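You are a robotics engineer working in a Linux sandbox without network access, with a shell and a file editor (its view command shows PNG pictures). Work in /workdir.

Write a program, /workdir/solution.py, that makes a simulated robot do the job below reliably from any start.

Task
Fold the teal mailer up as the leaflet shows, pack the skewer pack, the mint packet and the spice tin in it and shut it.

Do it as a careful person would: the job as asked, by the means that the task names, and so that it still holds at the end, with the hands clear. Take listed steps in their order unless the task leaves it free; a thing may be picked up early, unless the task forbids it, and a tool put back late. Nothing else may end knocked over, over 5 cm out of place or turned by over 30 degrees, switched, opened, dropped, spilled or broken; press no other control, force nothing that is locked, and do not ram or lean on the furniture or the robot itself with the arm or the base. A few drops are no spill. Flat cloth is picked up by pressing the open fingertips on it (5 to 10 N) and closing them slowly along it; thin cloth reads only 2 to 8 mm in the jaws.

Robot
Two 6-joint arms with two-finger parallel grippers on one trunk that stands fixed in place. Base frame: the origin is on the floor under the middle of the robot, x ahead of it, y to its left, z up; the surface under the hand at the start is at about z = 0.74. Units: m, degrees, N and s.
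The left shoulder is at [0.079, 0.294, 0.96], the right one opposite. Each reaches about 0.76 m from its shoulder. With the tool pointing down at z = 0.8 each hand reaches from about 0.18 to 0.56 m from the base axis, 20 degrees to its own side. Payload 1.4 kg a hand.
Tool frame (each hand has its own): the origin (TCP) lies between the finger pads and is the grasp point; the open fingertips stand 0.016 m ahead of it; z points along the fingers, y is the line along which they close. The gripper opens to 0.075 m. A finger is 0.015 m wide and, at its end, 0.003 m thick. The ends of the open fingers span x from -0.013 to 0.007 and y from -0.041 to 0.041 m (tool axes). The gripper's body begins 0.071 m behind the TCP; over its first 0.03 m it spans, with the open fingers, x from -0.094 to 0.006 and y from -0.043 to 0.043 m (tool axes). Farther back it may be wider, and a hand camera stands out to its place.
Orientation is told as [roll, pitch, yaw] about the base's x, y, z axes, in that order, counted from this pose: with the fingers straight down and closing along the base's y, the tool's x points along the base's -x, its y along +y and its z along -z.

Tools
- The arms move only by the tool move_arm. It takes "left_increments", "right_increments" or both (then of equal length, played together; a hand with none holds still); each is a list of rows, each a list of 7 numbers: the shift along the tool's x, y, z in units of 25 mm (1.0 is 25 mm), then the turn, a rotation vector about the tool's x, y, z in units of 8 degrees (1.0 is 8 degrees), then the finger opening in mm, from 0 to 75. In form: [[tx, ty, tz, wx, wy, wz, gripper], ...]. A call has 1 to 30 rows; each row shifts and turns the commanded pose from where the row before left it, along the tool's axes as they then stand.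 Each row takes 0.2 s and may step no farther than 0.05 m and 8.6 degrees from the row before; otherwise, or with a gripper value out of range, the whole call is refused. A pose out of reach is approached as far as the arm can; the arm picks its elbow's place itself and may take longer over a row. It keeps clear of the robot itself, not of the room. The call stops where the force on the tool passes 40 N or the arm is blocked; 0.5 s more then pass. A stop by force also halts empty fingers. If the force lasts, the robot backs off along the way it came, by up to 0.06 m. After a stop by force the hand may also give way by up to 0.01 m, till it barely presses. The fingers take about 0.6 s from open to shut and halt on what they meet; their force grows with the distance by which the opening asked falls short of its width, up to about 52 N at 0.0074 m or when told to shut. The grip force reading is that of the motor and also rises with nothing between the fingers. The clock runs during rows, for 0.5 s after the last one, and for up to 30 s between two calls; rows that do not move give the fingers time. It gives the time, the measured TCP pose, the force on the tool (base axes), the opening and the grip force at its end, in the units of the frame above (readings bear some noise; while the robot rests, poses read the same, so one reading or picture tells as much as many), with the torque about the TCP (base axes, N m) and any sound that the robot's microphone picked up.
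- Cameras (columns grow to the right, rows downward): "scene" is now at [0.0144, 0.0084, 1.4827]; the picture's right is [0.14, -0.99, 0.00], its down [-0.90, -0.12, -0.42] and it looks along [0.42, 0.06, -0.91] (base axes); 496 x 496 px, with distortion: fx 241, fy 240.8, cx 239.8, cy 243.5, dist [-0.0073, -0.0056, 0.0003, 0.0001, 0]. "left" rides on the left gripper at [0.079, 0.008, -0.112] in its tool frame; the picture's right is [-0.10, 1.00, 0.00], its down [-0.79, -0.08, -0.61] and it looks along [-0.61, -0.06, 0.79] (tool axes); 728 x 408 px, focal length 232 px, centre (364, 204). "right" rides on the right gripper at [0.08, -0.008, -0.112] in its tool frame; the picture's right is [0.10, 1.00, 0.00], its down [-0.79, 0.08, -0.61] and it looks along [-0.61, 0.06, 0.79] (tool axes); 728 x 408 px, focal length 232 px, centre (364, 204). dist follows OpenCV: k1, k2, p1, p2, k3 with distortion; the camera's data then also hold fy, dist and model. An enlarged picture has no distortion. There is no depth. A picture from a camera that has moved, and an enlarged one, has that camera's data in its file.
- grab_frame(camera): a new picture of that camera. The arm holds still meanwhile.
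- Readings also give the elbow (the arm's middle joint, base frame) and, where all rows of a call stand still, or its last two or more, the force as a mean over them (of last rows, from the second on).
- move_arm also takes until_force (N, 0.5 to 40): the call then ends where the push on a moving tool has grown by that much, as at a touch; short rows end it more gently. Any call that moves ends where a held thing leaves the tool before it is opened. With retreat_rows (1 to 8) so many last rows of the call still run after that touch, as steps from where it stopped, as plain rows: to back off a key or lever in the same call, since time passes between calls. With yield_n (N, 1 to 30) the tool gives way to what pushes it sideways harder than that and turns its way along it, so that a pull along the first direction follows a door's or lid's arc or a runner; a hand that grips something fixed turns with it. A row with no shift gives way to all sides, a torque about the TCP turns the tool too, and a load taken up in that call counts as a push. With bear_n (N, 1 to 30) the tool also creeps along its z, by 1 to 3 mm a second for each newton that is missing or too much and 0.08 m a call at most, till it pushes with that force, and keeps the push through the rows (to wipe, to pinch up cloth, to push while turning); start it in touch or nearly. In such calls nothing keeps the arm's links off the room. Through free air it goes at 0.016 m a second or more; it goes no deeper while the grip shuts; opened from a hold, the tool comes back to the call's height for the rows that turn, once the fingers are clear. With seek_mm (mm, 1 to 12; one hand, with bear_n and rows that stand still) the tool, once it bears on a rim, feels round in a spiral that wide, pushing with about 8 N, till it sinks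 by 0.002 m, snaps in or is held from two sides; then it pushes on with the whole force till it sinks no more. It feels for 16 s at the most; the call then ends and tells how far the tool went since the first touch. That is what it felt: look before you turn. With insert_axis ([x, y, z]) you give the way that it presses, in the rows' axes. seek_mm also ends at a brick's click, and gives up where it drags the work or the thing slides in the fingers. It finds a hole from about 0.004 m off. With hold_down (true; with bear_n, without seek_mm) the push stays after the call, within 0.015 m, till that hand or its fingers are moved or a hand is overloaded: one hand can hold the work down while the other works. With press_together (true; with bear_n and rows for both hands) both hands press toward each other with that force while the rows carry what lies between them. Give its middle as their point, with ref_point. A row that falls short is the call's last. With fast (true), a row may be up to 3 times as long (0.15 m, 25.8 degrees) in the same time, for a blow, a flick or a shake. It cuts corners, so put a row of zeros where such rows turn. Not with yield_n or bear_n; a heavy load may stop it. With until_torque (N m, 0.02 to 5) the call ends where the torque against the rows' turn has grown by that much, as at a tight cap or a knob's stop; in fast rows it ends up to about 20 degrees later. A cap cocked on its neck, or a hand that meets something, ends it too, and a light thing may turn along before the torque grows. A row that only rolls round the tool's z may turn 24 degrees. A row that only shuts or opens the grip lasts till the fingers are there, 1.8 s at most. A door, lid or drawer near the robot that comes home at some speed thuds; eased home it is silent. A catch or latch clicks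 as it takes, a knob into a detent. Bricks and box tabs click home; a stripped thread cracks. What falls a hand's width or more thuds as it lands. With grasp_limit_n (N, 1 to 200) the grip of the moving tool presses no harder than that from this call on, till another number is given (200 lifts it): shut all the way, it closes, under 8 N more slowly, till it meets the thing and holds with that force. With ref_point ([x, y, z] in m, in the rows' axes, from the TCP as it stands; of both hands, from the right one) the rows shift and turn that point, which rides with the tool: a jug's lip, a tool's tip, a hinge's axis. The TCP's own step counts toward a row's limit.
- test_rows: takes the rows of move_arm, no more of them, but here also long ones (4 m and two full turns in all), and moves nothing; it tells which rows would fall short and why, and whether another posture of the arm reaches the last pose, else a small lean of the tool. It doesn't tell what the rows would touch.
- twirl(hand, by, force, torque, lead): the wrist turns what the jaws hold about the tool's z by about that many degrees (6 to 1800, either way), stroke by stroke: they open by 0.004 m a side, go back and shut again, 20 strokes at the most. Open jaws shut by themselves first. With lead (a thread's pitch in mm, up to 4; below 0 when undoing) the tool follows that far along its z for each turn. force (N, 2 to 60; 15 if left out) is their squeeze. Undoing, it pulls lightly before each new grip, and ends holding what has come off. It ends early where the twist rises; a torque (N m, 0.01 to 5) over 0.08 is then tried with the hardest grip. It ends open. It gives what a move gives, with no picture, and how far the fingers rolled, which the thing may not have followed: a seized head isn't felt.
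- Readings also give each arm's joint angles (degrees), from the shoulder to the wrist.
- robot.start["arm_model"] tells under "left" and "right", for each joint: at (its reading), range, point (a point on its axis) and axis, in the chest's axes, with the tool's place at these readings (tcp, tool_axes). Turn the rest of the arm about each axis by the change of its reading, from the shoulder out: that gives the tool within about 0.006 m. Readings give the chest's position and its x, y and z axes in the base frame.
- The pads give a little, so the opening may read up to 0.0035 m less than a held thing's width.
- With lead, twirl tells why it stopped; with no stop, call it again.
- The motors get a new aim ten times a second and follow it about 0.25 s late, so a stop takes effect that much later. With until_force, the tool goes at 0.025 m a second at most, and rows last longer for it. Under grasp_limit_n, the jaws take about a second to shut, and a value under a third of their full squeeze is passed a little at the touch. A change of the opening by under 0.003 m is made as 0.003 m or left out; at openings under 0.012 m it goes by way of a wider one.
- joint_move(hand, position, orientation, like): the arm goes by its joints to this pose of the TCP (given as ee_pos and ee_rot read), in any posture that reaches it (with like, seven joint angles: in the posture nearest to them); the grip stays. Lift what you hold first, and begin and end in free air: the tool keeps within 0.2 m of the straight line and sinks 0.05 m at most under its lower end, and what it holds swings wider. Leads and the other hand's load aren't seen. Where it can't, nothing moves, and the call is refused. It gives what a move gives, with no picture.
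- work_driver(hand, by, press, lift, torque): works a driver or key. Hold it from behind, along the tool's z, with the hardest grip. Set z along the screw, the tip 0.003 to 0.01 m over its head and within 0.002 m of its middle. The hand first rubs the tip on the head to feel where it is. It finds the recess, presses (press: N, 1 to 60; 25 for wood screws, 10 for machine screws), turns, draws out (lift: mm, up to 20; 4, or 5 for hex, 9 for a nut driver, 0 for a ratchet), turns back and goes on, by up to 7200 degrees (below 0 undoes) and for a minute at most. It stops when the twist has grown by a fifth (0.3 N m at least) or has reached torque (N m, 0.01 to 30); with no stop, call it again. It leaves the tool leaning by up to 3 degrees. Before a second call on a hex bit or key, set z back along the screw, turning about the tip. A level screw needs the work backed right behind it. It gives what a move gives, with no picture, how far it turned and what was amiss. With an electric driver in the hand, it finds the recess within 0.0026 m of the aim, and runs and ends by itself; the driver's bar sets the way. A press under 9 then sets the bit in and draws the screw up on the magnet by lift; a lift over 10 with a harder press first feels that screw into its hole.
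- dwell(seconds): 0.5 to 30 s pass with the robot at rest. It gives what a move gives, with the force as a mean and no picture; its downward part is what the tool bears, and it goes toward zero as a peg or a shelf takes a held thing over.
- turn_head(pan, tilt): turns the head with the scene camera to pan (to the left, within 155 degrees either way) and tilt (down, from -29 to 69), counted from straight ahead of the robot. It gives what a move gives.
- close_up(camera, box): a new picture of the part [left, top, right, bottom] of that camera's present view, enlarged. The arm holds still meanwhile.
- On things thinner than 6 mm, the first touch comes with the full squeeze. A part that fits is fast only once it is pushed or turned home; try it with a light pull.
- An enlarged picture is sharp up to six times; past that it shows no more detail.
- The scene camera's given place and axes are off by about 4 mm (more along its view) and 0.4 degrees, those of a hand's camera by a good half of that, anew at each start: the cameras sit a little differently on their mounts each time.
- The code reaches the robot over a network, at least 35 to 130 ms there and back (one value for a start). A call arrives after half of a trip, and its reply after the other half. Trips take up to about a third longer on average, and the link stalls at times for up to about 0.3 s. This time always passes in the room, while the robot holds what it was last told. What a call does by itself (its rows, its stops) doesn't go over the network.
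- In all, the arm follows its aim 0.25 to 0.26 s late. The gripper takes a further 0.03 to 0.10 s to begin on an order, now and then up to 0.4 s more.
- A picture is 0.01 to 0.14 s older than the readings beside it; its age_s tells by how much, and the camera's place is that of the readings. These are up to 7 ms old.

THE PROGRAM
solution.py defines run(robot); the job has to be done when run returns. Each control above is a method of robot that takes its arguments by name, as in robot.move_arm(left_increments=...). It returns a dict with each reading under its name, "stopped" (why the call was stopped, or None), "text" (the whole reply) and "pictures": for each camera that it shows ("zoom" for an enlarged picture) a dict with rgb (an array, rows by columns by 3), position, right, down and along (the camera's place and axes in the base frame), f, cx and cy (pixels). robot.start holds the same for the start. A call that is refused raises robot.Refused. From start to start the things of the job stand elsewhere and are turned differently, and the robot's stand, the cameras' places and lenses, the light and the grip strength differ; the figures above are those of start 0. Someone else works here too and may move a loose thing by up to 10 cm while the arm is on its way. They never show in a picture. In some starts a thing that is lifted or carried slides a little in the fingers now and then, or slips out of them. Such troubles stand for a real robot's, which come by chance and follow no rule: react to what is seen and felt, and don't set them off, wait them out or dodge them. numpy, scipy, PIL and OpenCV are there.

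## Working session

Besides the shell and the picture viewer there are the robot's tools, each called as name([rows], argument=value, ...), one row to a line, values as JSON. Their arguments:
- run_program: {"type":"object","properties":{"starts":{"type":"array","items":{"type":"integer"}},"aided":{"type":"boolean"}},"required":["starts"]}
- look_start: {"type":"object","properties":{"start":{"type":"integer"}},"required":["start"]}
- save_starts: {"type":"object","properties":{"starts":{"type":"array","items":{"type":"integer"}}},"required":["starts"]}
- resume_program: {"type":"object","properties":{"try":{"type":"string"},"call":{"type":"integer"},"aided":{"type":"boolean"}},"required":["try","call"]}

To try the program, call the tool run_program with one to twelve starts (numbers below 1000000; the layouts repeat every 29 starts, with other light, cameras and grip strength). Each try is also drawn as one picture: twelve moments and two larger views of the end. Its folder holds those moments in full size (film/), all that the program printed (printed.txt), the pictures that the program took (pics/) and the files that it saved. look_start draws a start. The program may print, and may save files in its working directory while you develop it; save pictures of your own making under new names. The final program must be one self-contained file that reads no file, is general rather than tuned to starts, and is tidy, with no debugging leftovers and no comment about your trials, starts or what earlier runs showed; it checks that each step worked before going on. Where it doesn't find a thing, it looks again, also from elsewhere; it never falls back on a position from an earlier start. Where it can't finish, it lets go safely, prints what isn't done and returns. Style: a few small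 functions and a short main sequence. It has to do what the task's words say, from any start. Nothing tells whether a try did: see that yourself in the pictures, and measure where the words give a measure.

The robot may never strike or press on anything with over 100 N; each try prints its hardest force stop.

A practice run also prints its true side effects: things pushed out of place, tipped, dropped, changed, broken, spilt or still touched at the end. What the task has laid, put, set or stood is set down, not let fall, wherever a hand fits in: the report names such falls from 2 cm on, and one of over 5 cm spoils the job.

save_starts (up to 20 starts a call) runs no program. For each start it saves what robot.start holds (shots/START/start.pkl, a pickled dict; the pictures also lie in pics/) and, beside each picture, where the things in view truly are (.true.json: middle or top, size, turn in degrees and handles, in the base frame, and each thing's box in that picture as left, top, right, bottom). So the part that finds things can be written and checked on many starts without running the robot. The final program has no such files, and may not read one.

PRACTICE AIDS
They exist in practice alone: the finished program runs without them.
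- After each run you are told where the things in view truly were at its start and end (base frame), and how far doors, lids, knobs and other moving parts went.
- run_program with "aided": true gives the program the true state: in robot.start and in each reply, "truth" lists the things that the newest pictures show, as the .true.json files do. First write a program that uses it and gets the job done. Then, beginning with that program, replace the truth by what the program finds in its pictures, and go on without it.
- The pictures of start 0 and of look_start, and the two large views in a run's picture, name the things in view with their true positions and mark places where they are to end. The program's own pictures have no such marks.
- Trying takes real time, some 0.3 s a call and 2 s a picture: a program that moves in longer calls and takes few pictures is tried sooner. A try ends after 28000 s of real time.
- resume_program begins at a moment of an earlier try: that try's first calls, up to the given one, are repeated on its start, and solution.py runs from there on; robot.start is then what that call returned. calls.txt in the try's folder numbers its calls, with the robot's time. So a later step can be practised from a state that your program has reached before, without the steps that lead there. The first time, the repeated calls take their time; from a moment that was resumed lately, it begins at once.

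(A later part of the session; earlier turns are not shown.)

```bash
cd /workdir && cat src/1_geometry.py src/2_arms.py
```

```text
"""Folds the teal mailer, packs the three goods in it and shuts it.

Lengths are in mm, forces in N, angles in degrees (joints and rotation vectors in radians). Poses are 4 x 4 matrices
in the base frame. The mailer's own axes, from the middle of its base: u toward the lid, v to the left, h up.
"""
import re
from functools import partial
from itertools import product

import cv2
import numpy as np
from scipy.ndimage import binary_fill_holes
from scipy.optimize import least_squares
from scipy.spatial import cKDTree
from scipy.spatial.transform import Rotation

TABLE = 740.0
UP = np.array([0.0, 0.0, 1.0])
NONE = np.zeros(3)
TIP = np.array([0.0, 0.0, 16.0])


class Trouble(Exception):
    """A move or a check has failed."""


def expect(condition, complaint):
    if not condition:
        raise Trouble(complaint)


# ---------------------------------------------------------------- geometry

def sin(degrees):
    return np.sin(np.radians(degrees))


def cos(degrees):
    return np.cos(np.radians(degrees))


def level(heading):
    return np.array([cos(heading), sin(heading), 0.0])


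def bearing(vector):
    return np.degrees(np.arctan2(vector[1], vector[0]))


def wrapped(angle, period=360):
    return (angle + period / 2) % period - period / 2


def turning(vector):
    return cv2.Rodrigues(np.array(vector, float))[0]


def turn_of(axes):
    return Rotation.from_matrix(axes).as_rotvec()


def frame(origin, axes=np.eye(3)):
    pose = np.eye(4)
    pose[:3, :3], pose[:3, 3] = axes, origin
    return pose


def hinged(point, vector):
    """The turn by a rotation vector about a point."""
    axes = turning(vector)
    return frame(point - axes @ point, axes)


def nudge(six):
    return frame(six[:3], turning(six[3:]))


def carry(pose, points):
    return np.asarray(points, float) @ pose[:3, :3].T + pose[:3, 3]


def seen_from(pose, points):
    return (np.asarray(points, float) - pose[:3, 3]) @ pose[:3, :3]


def shifted(pose, by):
    return frame(pose[:3, 3] + by, pose[:3, :3])


def drawn_back(pose, by):
    return shifted(pose, -by * pose[:3, 2])


def step_between(a, b):
    """Shift and rotation vector from pose a to pose b, in a's axes."""
    return seen_from(a, b[:3, 3]), turn_of(a[:3, :3].T @ b[:3, :3])


def line(a, b, step, turn, least=1):
    """Poses from a (left out) to b, at most step and turn apart."""
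    shift, vector = step_between(a, b)
    count = int(np.ceil(max(least, np.linalg.norm(shift) / step, np.degrees(np.linalg.norm(vector)) / turn)))
    return [a @ nudge(np.r_[shift, vector] * i / count) for i in range(1, count + 1)]


def tool(point, along, camera, tip=TIP):
    """The pose with the tool's point `tip` at `point`, the fingers along `along`, the camera's side toward `camera`."""
    z = np.array(along, float) / np.linalg.norm(along)
    x = np.array(camera, float) - z * (z @ camera)
    x /= np.linalg.norm(x)
    axes = np.array([x, np.cross(z, x), z]).T
    return frame(point - axes @ tip, axes)


def finger(offset):
    """The tip of one finger, in the tool's axes, when the hand is open twice the offset."""
    return TIP + [0, offset, 0]


def leaning(heading, tilt, roll):
    """Finger and camera directions of a hand tilted from straight down toward `heading`; at no roll the camera trails."""
    ahead = level(heading)
    trailing = -cos(tilt) * ahead - sin(tilt) * UP
    return sin(tilt) * ahead - cos(tilt) * UP, cos(roll) * trailing + sin(roll) * level(heading + 90)


def sided(side, heading, tilt, roll):
    """A lean given for the left hand (side 1), mirrored for the right one (side -1)."""
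    return side * heading, tilt, side * roll


# ---------------------------------------------------------------- arms

JOINTS = [0, 1, 3, 4, 5, 6]
FRICTION = np.radians([[0.32, 1.0, 0.65, 1.2, 0.9, 0.9], [-0.52, -1.2, -1.15, -1.0, -1.1, -1.2]])  # lag, either way
STIFFNESS = np.array([80e3, 80e3, 80e3, 10e3, 10e3, 10e3])  # N mm a radian
MARGIN = np.radians([[3], [-3]])
NEUTRAL = np.radians([0, 10, 90, 70, 90, 0])


class Arm:
    """One soft arm. It truly stands off its readings by `errors` (six joint angles and a shift). It is led by its
    joints: the order runs ahead of the aim by the joints' friction and by the give that makes the wanted push.

    A route is a list of (joints, opening, push)."""

    def __init__(self, rig, name):
        self.rig, self.name, self.side = rig, name, 1 if name == 'left' else -1
        model, chest = rig.reply['arm_model'][name], 1000 * np.array(rig.reply['chest position'])
        self.zero, self.limits = np.radians(model['at'])[JOINTS], np.radians(model['range'])[JOINTS].T
        self.pivots = 1000 * np.array(model['point'])[JOINTS] + chest
        self.axes = np.array([axis / np.linalg.norm(axis) for axis in np.array(model['axis'])[JOINTS]])
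        self.tool = frame(1000 * np.array(model['tcp']) + chest, turning(turn_of(np.array(model['tool_axes']).T)))
        self.errors, self.friction, self.width = np.zeros(9), FRICTION.copy(), self.opening
        self.mount, self.fetched = None, None  # the camera's pose on the hand; where the thing in the hand was taken
        self.reset(rig.reply)

    def reset(self, reply):
        axes = Rotation.from_euler('xyz', reply[self.name + '_ee_rot'], degrees=True).as_matrix() * [-1, 1, -1]
        self.order = frame(1000 * np.array(reply[self.name + '_ee_pos']), axes)
        self.aim, self.sent, self.push = self.joints, self.joints, NONE
        self.drift, self.extra = np.zeros(6), np.zeros(6)

    @property
    def joints(self):
        return np.radians(self.rig.reply[self.name + '_joint angles'])[JOINTS]

    @property
    def opening(self):
        return 1000 * self.rig.reply[self.name + '_width']

    @property
    def pose(self):
        return self.truly(self.joints, self.errors)

    @property
    def goal(self):
        return self.truly(self.aim, self.errors)

    def truly(self, joints, errors):
        return shifted(self.forward(joints + errors[:6])[0], errors[6:])

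    def forward(self, joints, point=NONE):
        """The tool's pose, and the Jacobian of one of its points."""
        link, axes, pivots = np.eye(4), [], []
        for axis, pivot, angle in zip(self.axes, self.pivots, joints - self.zero):
            axes.append(link[:3, :3] @ axis)
            pivots.append(carry(link, pivot))
            link = link @ hinged(pivot, axis * angle)
        pose = link @ self.tool
        return pose, np.hstack([np.cross(axes, carry(pose, point) - pivots), axes]).T

    def solve(self, pose, joints, slack=25):
        """Joints that put the fingertips where `pose` has them, with the hand turned at most `slack` off it."""
        low, high = self.limits + MARGIN
        joints, weight = np.clip(joints, low, high), np.array([1, 1, 1, 10, 10, 10])
        for _ in range(60):
            now, jacobian = self.forward(joints + self.errors[:6], TIP)
            miss = np.r_[carry(pose, TIP) - carry(now, TIP) - self.errors[6:], turn_of(pose[:3, :3] @ now[:3, :3].T)]
            jacobian *= weight[:, None]
            for _ in range(2):
                step = np.linalg.solve(jacobian.T @ jacobian + 0.1 * np.eye(6), jacobian.T @ (miss * weight))
                jacobian[:, ((joints <= low) & (step < 0)) | ((joints >= high) & (step > 0))] = 0
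            if np.abs(step).max() < 1e-4:
                break
            joints = np.clip(joints + step * min(1, 0.2 / np.abs(step).max()), low, high)
        expect(np.linalg.norm(miss[:3]) < 1 and np.linalg.norm(miss[3:]) < np.radians(slack), 'a pose is out of reach')
        return joints

    def rows(self, joints, width, push):
        """Take up a new aim; gives the pose to order for it."""
        self.drift = np.clip(self.drift + (joints - self.aim) / np.radians(0.05), -1, 1)
        self.aim, self.width, self.push = joints, width, push
        lead = np.where(self.drift > 0, self.friction[0], -self.friction[1]) * self.drift
        give = self.forward(joints)[1][:3].T @ push / STIFFNESS
        self.sent = np.clip(joints + lead + give + self.extra, *(self.limits + MARGIN / 4))
        return self.forward(self.sent)[0]

    def route(self, *poses, width=None, push=NONE, step=40, turn=8):
        last, joints, route = self.goal, self.aim, []
        self.extra = np.zeros(6)
        for pose in poses:
            for between in line(last, pose, step, turn):
                joints = self.solve(between, joints)
                route.append((joints, self.width if width is None else width, push))
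            last = pose
        return route

    def swing(self, joints):
        """A route by the joints, for long ways through free air."""
        self.extra = np.zeros(6)
        count = int(np.abs(joints - self.aim).max() / 0.12) + 2
        return [(between, self.width, NONE) for between in np.linspace(self.aim, joints, count)[1:]]

    def stay(self, push=None, width=None, rows=1):
        """A route that only changes the push or the opening."""
        return [(self.aim, self.width if width is None else width, self.push if push is None else push)] * rows

    def play(self, route):
        self.rig.play({self: route})

    def go(self, *poses, **how):
        self.play(self.route(*poses, **how))

    def reach(self, *poses, step=25, **how):
        """Go, and work off what friction leaves of the way."""
        before = self.joints
        self.go(*poses, step=step, turn=6, **how)
        for _ in range(4):
            short, moved, before = self.aim - self.joints, self.joints - before, self.joints
            for j in np.flatnonzero((np.abs(self.drift) == 1) & (np.maximum(moved * self.drift, short * self.drift) > 0.002)):
                way = int(self.drift[j] < 0)
                self.friction[way, j] = FRICTION[way, j] + np.clip(self.sent[j] - before[j] - FRICTION[way, j], -0.025, 0.025)
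            shift, vector = step_between(self.pose, self.goal)
            if np.linalg.norm(shift) < 1.2 and np.linalg.norm(vector) < 0.014:
                break
            self.drift = np.where(np.abs(short) > 0.0015, np.sign(short), self.drift)
            self.play(self.stay())

    def lean_in(self, gain):
        self.extra = np.clip(self.extra + gain * (self.aim - self.joints), -0.1, 0.1)

    def insist(self, times=3, gain=0.9, rows=1):
        """Lean harder where a load keeps the hand from its aim."""
        for _ in range(times):
            self.lean_in(gain)
            self.play(self.stay(rows=rows))

    def press(self, pose, force, gap=14):
        """Come down gently on a pose, and bear on it."""
        self.reach(shifted(pose, gap * UP), step=20)
        self.play(self.route(pose, step=4) + [(self.solve(pose, self.aim), self.width, -n * UP) for n in (1, 2, 3, force)])

    def ease(self):
        self.extra = np.zeros(6)
        self.play(self.stay(self.push / 2) + self.stay(NONE))

    def lift(self, height=100):
        self.ease()
        self.go(shifted(self.goal, height * UP))

    def pinch(self, what, push=NONE):
        self.play(self.stay(push, 0, rows=4))
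        expect(1 < self.opening < 6, f'the fingers missed the {what}')

    def grip(self, width, limit=200):
        self.width = width
        self.rig.move('move_arm', grasp_limit_n=limit, **{self.name + '_increments': [[0] * 6 + [width]] * 3})

    def let_go(self, back=60, width=40):
        self.ease()
        self.play(self.stay(width=width, rows=2))
        self.go(drawn_back(self.goal, back), step=20)

    def follow(self, keys, aim, steps, burst=30, gain=0):
        """Move through key rows of numbers; aim(*row) gives (pose, opening, push) for any row between them."""
        route, joints, keys = [], self.aim, np.array(keys, float)
        for a, b in zip(keys, keys[1:]):
            for row in np.linspace(a, b, int((np.abs(b - a) / steps).max()) + 2)[1:]:
                pose, width, push = aim(*row)
                joints = self.solve(pose, joints)
                route.append((joints, width, push))
        self.extra = np.zeros(6)
        for i in range(0, len(route), burst):
            self.play(route[i:i + burst])
            self.lean_in(gain)


class Rig:
    """Both arms, and the robot's latest reply."""

    def __init__(self, robot):
        self.robot, self.reply, self.heard = robot, robot.start, ''
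        self.left, self.right = self.arms = Arm(self, 'left'), Arm(self, 'right')

    def hands(self, side):
        """The hand of that side, and the other one."""
        return self.arms[::side]

    def call(self, control, **arguments):
        try:
            return getattr(self.robot, control)(**arguments)
        except self.robot.Refused as refusal:
            raise Trouble(f'{control} was refused: {refusal}') from refusal

    def move(self, control, **arguments):
        self.reply = self.call(control, **arguments)
        self.heard += ''.join(str(value) for key, value in self.reply.items() if 'sound' in key)
        return self.reply

    def wait(self, seconds):
        self.move('dwell', seconds=seconds)

    def play(self, routes):
        """Play routes of one or both arms together."""
        rows, source = {arm: [] for arm in routes}, []
        for i in range(max(map(len, routes.values()))):
            orders = {arm: arm.rows(*route[min(i, len(route) - 1)]) for arm, route in routes.items()}
            count = max(len(line(arm.order, order, 48, 8.4)) for arm, order in orders.items())
            source += [i] * count
            for arm, order in orders.items():
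                for pose in line(arm.order, order, 48, 8.4, count):
                    shift, vector = step_between(arm.order, pose)
                    rows[arm].append([*(shift / 25).tolist(), *(np.degrees(vector) / 8).tolist(), min(float(arm.width), 75.0)])
                    arm.order = pose
        for first in range(0, len(source), 30):
            reply = self.move('move_arm', **{arm.name + '_increments': rows[arm][first:first + 30] for arm in rows})
            stop = reply['stopped'] or ', '.join(key for key in reply if 'reach' in key)
            if stop:
                again = {arm: arm.stay() for arm in self.arms}
                self.relax()
                expect('left the tool' in stop, f'the arm stopped: {stop}')
                done = source[min(first + int(re.search(r'row (\d+)', stop)[1]), len(source)) - 1]
                self.play({**again, **{arm: route[done:] or route[-1:] for arm, route in routes.items()}})
                return

    def relax(self):
        """Order both arms to where they are."""
        for arm in self.arms:
            reply = self.reply
            try:
                self.move('joint_move', hand=arm.name, position=reply[arm.name + '_ee_pos'],
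                          orientation=reply[arm.name + '_ee_rot'], like=reply[arm.name + '_joint angles'])
            except Trouble as trouble:
                print(trouble)
            arm.reset(reply)
```

```bash
cd /workdir && cat src/3_mailer.py src/4_vision.py
```

```text
# ---------------------------------------------------------------- the mailer

CARD = 3.0


class Panel:
    """A stiff part of the blank: its corners (u, v) when flat, and the crease on which it hangs from its parent."""

    def __init__(self, parent, crease, corners):
        self.parent, self.corners = parent, np.array(corners, float)
        self.pivot = np.array([*crease, CARD / 2])
        self.axis = np.cross([*np.sign(self.corners.mean(0) - crease) * (self.pivot[:2] != 0), 0], UP)
        self.rim, self.outward = outline(self.corners)
        normals = np.unique(self.outward.round(6), axis=0)
        self.sides = np.c_[normals, -(self.corners @ normals.T).max(0)]

    def covers(self, points):
        return (points[:, :2] @ self.sides[:, :2].T + self.sides[:, 2]).max(1) <= 0


def outline(corners, spacing=3.0):
    """Points along a convex polygon, and their outward normals."""
    points, normals = [], []
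    for a, b in zip(corners, np.roll(corners, -1, 0)):
        length = np.linalg.norm(b - a)
        count = int(length / spacing) + 1
        normal = np.array([b[1] - a[1], a[0] - b[0]]) / length
        points += list(a + np.outer(np.arange(count) + 0.5, b - a) / count)
        normals += [normal * np.sign(normal @ (a - corners.mean(0)))] * count
    return np.array(points), np.array(normals)


def lay_out_blank():
    def mirrored(half):
        return half + [(u, -v) for u, v in half[::-1]]

    panels = {
        'base': Panel('table', (61.5, 0), mirrored([(-61.5, 103), (61.5, 103)])),
        'front': Panel('base', (-61.5, 0), mirrored([(-131.5, 100), (-61.5, 100)])),
        'back': Panel('base', (61.5, 0), mirrored([(61.5, 100), (131.5, 100)])),
        'lid': Panel('back', (131.5, 0), mirrored([(131.5, 91.5), (252, 91.5)])),
        'tuck': Panel('lid', (252, 0), mirrored([(252, 87.5), (300, 87.5), (310, 83), (316, 76), (318, 67)]))}
    wing = [(135, 91.5), (138, 103), (142, 112), (149, 122), (160, 135), (175, 146.5), (187, 153.5), (224, 153.5), (247, 91.5)]
    for side in (1, -1):
        for name, parent, corners in (
                ('front ear', 'front', [(-64, 100), (-129.5, 100), (-128, 132), (-113, 157), (-64, 157)]),
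                ('back ear', 'back', [(64, 100), (129.5, 100), (128, 132), (113, 157), (64, 157)]),
                ('wing', 'lid', wing),
                ('outer', 'base', [(-63, 103), (-63, 174), (63, 174), (63, 103)]),
                ('top', ('outer', side), [(-59, 174), (-59, 181), (59, 181), (59, 174)]),
                ('inner', ('top', side), [(-58.5, 181), (-56, 249), (56, 249), (58.5, 181)])):
            panels[name, side] = Panel(parent, (0, side * corners[0][1]), [(u, side * v) for u, v in corners])
    return panels


PANELS = lay_out_blank()
for panel in PANELS.values():
    panel.creased = np.any([other.covers(panel.rim + panel.outward) for other in PANELS.values()], 0)


def both(name, value):
    return {(name, 1): value, (name, -1): value}


class Mailer:
    """Where the mailer stands (x, y, heading of u) and how far each panel is folded."""

    def __init__(self, place, angles=None):
        self.place, self.angles = np.array(place, float), angles or dict.fromkeys(PANELS, 0.0)
        self.frames = {'table': frame([*place[:2], TABLE], turning(np.radians(place[2]) * UP))}

    def bent(self, angles):
        return Mailer(self.place, {**self.angles, **angles})

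    def moved(self, place):
        return Mailer(place, self.angles)

    def frame(self, name):
        if name not in self.frames:
            panel = PANELS[name]
            self.frames[name] = self.frame(panel.parent) @ hinged(panel.pivot, np.radians(self.angles[name]) * panel.axis)
        return self.frames[name]

    def point(self, point, name='table'):
        """A point of the flat blank, as the named panel carries it."""
        return carry(self.frame(name), point)

    def way(self, direction, name='table'):
        return self.frame(name)[:3, :3] @ np.array(direction, float)

    def local(self, point):
        return seen_from(self.frames['table'], point)

    def tool(self, point, along, camera, tip=TIP, name='table'):
        return self.frame(name) @ tool(np.array(point, float), along, camera, tip)

    def hand(self, point, lean, tip=TIP):
        return self.tool(point, *leaning(*lean), tip)

    def pinching(self, name, point, heading, side=-1):
        """The pose with the fingertips on both faces of a panel; `heading` is the fingers' way in the flat blank."""
        return self.tool((*point, CARD / 2), level(heading), level(heading + 90 * side), name=name)

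    def behind(self, name, point, lean, gap):
        """The pose with the shut fingertips `gap` off a point of a panel's outer face."""
        axes = self.hand(NONE, lean)[:3, :3]
        thickness = np.abs(self.way(UP, name) @ axes) @ [6, 3, 0]
        return tool(self.point((*point, -gap - thickness), name), axes[:, 2], axes[:, 0])

    def astride(self, side, point, tilt, lean, tip=TIP):
        """The pose with the jaws across a side wall; the fingers `tilt` toward the base and `lean` toward the lid."""
        inward, ahead = np.array([0, -side * sin(tilt), -cos(tilt)]), level(0)
        return self.tool(point, cos(lean) * inward + sin(lean) * ahead, sin(lean) * inward - cos(lean) * ahead, tip)

    def corners(self, name):
        flat = PANELS[name].corners
        return self.point(np.c_[flat, np.full(len(flat), CARD / 2)], name)

    def first_hit(self, eye, points):
        """How far along the way from the eye to each point the first panel lies (1 at the point)."""
        first = np.full(len(points), np.inf)
        for name, panel in PANELS.items():
            start, ends = seen_from(self.frame(name), eye), seen_from(self.frame(name), points)
            share = (start[2] - CARD / 2) / (start[2] - ends[:, 2] + 1e-9)
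            hit = panel.covers(start + share[:, None] * (ends - start)) & (share > 0)
            first[hit] = np.minimum(first, share)[hit]
        return first

    def rims(self, eye, inset=0.0, along=0.0):
        """Points along the panels' rims, on the faces that look toward the eye."""
        points = []
        for name, panel in PANELS.items():
            face = CARD * (seen_from(self.frame(name), eye)[2] > CARD / 2)
            rim = panel.rim + panel.outward @ [[-inset, along], [-along, -inset]]
            points.append(self.point(np.c_[rim, np.full(len(rim), face)], name))
        return np.vstack(points)

    def rims_in_sight(self, eye):
        """Which rim points show: cut edges that nothing hides, and creases against the table."""
        creased = np.concatenate([panel.creased for panel in PANELS.values()])
        shown = self.first_hit(eye, self.rims(eye, 1.0)) > 0.996
        shown[creased & shown] = np.isinf(self.first_hit(eye, self.rims(eye, -4.0)[creased & shown]))
        return shown


# ---------------------------------------------------------------- pictures

CELL = 4.0
CHART = np.stack(np.meshgrid(np.arange(100, 900, CELL), np.arange(-760, 760, CELL), TABLE, indexing='ij'), -1)[:, :, 0]


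def cells(points):
    """(column, row) of points on the chart of the table."""
    return ((np.asarray(points)[..., :2] - CHART[0, 0, :2]) / CELL)[..., ::-1]


def stencil(polygons):
    chart = np.zeros(CHART.shape[:2], np.uint8)
    for polygon in polygons:
        cv2.fillPoly(chart, [np.int32(8 * cells(polygon))], 1, shift=3)
    return chart


def sample(image, pixels):
    pixels = np.float32(pixels).reshape(-1, np.shape(pixels)[-2], 2)
    return cv2.remap(np.float32(image), pixels[..., 0], pixels[..., 1], cv2.INTER_LINEAR).squeeze()


class View:
    """A picture, its camera, and the edges in it where teal meets wood or the brown cut edge of the card."""

    def __init__(self, picture):
        axes = np.array([picture['right'], picture['down'], picture['along']]).T
        self.camera = frame(1000 * np.array(picture['position']), turning(turn_of(axes)))
        self.focal, self.centre = picture['f'], np.array([picture['cx'], picture['cy']]) - 0.5
        self.size = picture['rgb'].shape[1::-1]
        red, green, blue = np.moveaxis(np.log(cv2.GaussianBlur(np.float32(picture['rgb']), (0, 0), 0.7) + 8), -1, 0)
        self.redness, self.yellowness, self.tealness = red - green, green - blue, blue - red
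        self.teal = (self.tealness > 0.22) & (self.redness < -0.15)
        self.wood = (self.yellowness > 0.22) & (self.redness > 0.08)
        self.edges, self.normals = self.find_edges(np.float32(picture['rgb']) @ [1, 0, -1])

    def find_edges(self, warmth):
        around = cv2.morphologyEx(self.tealness, cv2.MORPH_CLOSE, np.ones((7, 7)))
        cut = (around > 0.3) & (self.tealness < 0.62 * around)
        face = np.uint8(self.teal & ~cut)
        rows, columns = np.nonzero(face > cv2.erode(face, cv2.getStructuringElement(cv2.MORPH_CROSS, (3, 3))))
        rows, columns = np.r_[0, 0, rows], np.r_[0, 0, columns]
        slope = np.stack(np.gradient(cv2.GaussianBlur(self.tealness, (0, 0), 1.2))[::-1], -1)[rows, columns]
        edges, normals = np.c_[columns, rows], -slope / (np.linalg.norm(slope, axis=1, keepdims=True) + 1e-6)
        warm = np.min([sample(self.tealness, edges + out * normals) for out in (1.8, 3.3)], 0) < -0.3
        warm |= (sample(cut, edges + 1.5 * normals) > 0.5) & (sample(face, edges + 6 * normals) > 0.5)
        outs = np.arange(-1.25, 4, 0.5)
        rise = np.diff([sample(warmth, edges + out * normals) for out in outs], axis=0).clip(0.01) ** 2
        edges = edges + normals * ((outs[1:] - 0.25) @ rise / rise.sum(0))[:, None]
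        return edges[warm], normals[warm]

    def pixels(self, points):
        seen = seen_from(self.camera, points)
        return self.centre + self.focal * seen[..., :2] / np.maximum(seen[..., 2:], 1)

    def ground(self, points, height=0.0):
        """Where the sight lines through points meet the level `height` over the table."""
        eye = self.camera[:3, 3]
        return eye + (points - eye) * (TABLE + height - eye[2]) / (points[..., 2:] - eye[2])

    def spots(self, pixels, height=0.0):
        return self.ground(carry(self.camera, np.c_[pixels - self.centre, np.full(len(pixels), self.focal)]), height)

    def chart(self, image):
        return sample(image, self.pixels(CHART))


def match(view, box, gate):
    """Pair the picture's edge points with rim points of the mailer that lie within `gate` pixels and run alike.

    Gives the rim points' numbers, the edge points, the rims' normals and each pair's weight."""
    eye = view.camera[:3, 3]
    shown = np.flatnonzero(box.rims_in_sight(eye))
    rim, inside = view.pixels(box.rims(eye)[shown]), view.pixels(box.rims(eye, 1.0)[shown])
    normals = (view.pixels(box.rims(eye, 0, 1.0)[shown]) - rim)[:, ::-1] * [1, -1]
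    normals *= np.sign((normals * (rim - inside)).sum(1, keepdims=True)) / (np.linalg.norm(normals, axis=1, keepdims=True) + 1e-9)
    reach = gate + 3
    far, nearest = cKDTree(np.c_[rim, reach * normals]).query(np.c_[view.edges, reach * view.normals], distance_upper_bound=reach)
    nearest, edges = nearest[np.isfinite(far)], view.edges[np.isfinite(far)]
    miss = ((rim[nearest] - edges) * normals[nearest]).sum(1)
    return shown[nearest], edges, normals[nearest], 1 / (1 + (2.5 * miss / gate) ** 2)


def explained(view, box, gate=3):
    return match(view, box, gate)[3].sum()


def align(view, state, guess, spread, gates):
    """Fit numbers to the picture's edges. state(numbers) places the view's camera and gives the mailer.

    Gives the numbers and their covariance."""
    numbers, spread = np.array(guess, float), np.array(spread, float)
    for gate in gates:
        rims, edges, normals, weight = match(view, state(numbers), gate)

        def misses(trial):
            points = state(trial).rims(view.camera[:3, 3])[rims]
            return ((view.pixels(points) - edges) * normals).sum(1)

        now, weight = misses(numbers), weight / gate ** 2
        slopes = np.array([misses(numbers + change) - now for change in np.diag(spread / 1000)]) * 1000
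        covariance = np.linalg.inv(slopes * weight @ slopes.T + np.eye(len(spread)))
        numbers -= spread * (covariance @ (slopes * weight @ now + (numbers - guess) / spread))
    state(numbers)
    return numbers, covariance * np.outer(spread, spread)


def rough_place(view, box, turns):
    """The place at which the mailer's outline covers most teal and least wood."""
    score, found = np.pad(view.chart(1.0 * view.teal - view.wood), 80), []
    for turn in turns:
        trial = box.moved(box.place + [0, 0, turn])
        shape = np.float32(stencil([view.ground(trial.corners(name)) for name in PANELS]))
        _, best, _, (column, row) = cv2.minMaxLoc(cv2.matchTemplate(score, shape, cv2.TM_CCORR))
        found.append((best, *(trial.place + [CELL * (row - 80), CELL * (column - 80), 0])))
    return box.moved(max(found)[1:])


def fit_mailer(view, box, loose):
    """Fit the mailer's place, and the angles of the `loose` panels, each within about the degrees given."""
    def state(numbers):
        return box.moved(numbers[:3]).bent(dict(zip(loose, numbers[3:])))

    numbers, spread = np.r_[box.place, [box.angles[name] for name in loose]], np.r_[20, 20, 8, list(loose.values())]
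    numbers = align(view, state, numbers, np.r_[spread[:3], np.minimum(spread[3:], 1)], (12, 8, 5))[0]
    for i in np.flatnonzero(spread[3:] > 3) + 3:
        changes = np.arange(0, 2 * spread[i], 3)
        trials = [(explained(view, state(numbers + change * np.eye(len(numbers))[i])) - 4 * (change / spread[i]) ** 2, change)
                  for change in np.r_[changes, -changes[1:]]]
        numbers[i] += max(trials)[1]
    return state(align(view, state, numbers, np.minimum(spread, 4), (5, 3, 2, 2))[0])


def find_mailer(view, box, loose, turns=range(-30, 31, 6)):
    """The mailer as the view shows it, be it where it was or elsewhere."""
    found, other = fit_mailer(view, box, loose), rough_place(view, box, turns)
    if (np.abs(other.place - found.place) > [12, 12, 6]).any():
        other = fit_mailer(view, other, loose)
        found = other if explained(view, other) > 1.1 * explained(view, found) else found
    return found.moved([*found.place[:2], wrapped(found.place[2])])


def sight_camera(view, box, guess, spread=(20, 20, 20, 0.1, 0.1, 0.1), gates=(60, 45, 30, 20, 12, 8, 5, 3, 2, 2)):
    """The pose from which a camera truly sees the mailer, and its covariance (in the camera's axes)."""
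    def state(six):
        view.camera = guess @ nudge(six)
        return box

    covariance = align(view, state, np.zeros(6), spread, gates)[1]
    return view.camera, covariance


def calibrate(arm, box, shots):
    """Find an arm's errors, and its camera's place on the hand, from (joints, view) shots of the flat blank."""
    mount = np.linalg.inv(arm.forward(shots[0][0])[0]) @ shots[0][1].camera
    spread, unsteady = np.repeat([0.06, 0.06, 15, 2.5, 0.005], 3), np.diag(np.repeat([1.2, 0.004], 3) ** 2)

    def cameras(numbers):
        return [arm.truly(joints, numbers[:9]) @ mount @ nudge(numbers[9:]) for joints, _ in shots]

    def misses(numbers):
        return np.concatenate([np.linalg.solve(np.linalg.cholesky(covariance + unsteady), np.concatenate(step_between(seen, camera)))
                               for (seen, covariance), camera in zip(sights, cameras(numbers))] + [numbers / spread])

    numbers = np.r_[arm.errors, np.zeros(6)]
    for _ in range(2):
        sights = [sight_camera(view, box, camera) for (_, view), camera in zip(shots, cameras(numbers))]
        fit = least_squares(misses, numbers, x_scale=spread, loss='cauchy', f_scale=2.5, max_nfev=25)
        numbers = fit.x
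    expect(np.median(np.abs(fit.fun)) < 1.2, f'the {arm.name} camera gives no steady sight of the blank')
    arm.errors, arm.mount = numbers[:9], mount @ nudge(numbers[9:])


def table_top(view, box):
    """The free part of the table, on the chart, and the x of its near edge."""
    coloured = np.uint8(view.chart((view.yellowness > 0.22) | (view.redness > 0.3) | view.teal) > 0.5)
    solid = cv2.morphologyEx(cv2.morphologyEx(coloured, cv2.MORPH_CLOSE, np.ones((3, 3))), cv2.MORPH_OPEN, np.ones((15, 15)))
    patches = cv2.connectedComponents(solid)[1]
    top = binary_fill_holes(patches == np.median(patches[stencil([box.corners('back')]) > 0]))
    edge = np.median(CHART[top.argmax(0)[top.any(0)], 0, 0]) + 8
    return top & (CHART[..., 0] > edge), edge


GOODS = {'skewer pack': (158, 36, 16), 'mint packet': (95, 52, 16), 'spice tin': (85, 55, 17)}  # in the order of packing
HIDDEN = 215  # nearer than this, the robot's own body may hide part of a thing


def colour_of(view, name):
    return {'skewer pack': (view.yellowness > 0.6) & (view.redness > 0.1) & (view.redness < 0.43),
            'mint packet': (view.yellowness > 0.24) & (view.redness < 0.03),
            'spice tin': view.redness > 0.43}[name]


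def outline_of(name, place, margin=0):
    half = np.array(GOODS[name][:2]) / 2 + margin
    return carry(frame([*place[:2], 0], turning(np.radians(place[2]) * UP)), [(*half * way, 0) for way in ((1, 1), (-1, 1), (-1, -1), (1, -1))])


def find_good(view, name, height=0):
    """Places (x, y, heading) of patches that have the colour and size of one of the goods, lying `height` over the table."""
    length, width, thickness = GOODS[name]
    mask = cv2.morphologyEx(np.uint8(colour_of(view, name)), cv2.MORPH_OPEN, np.ones((3, 3)))
    mask = cv2.morphologyEx(mask, cv2.MORPH_CLOSE, np.ones((7, 7)))
    for contour in sorted(cv2.findContours(mask, cv2.RETR_EXTERNAL, cv2.CHAIN_APPROX_NONE)[0], key=cv2.contourArea, reverse=True):
        spots = view.spots(contour[:, 0], height + thickness / 2)[:, :2]
        centre, sides, heading = cv2.minAreaRect(np.float32(spots))
        least = (25, 20) if spots[:, 0].min() < HIDDEN else (length - 11, width - 11)
        if least[0] < max(sides) < length + 19 and least[1] < min(sides) < width + 19:
            yield np.array([*centre, heading + 90 * (sides[1] > sides[0])])
```

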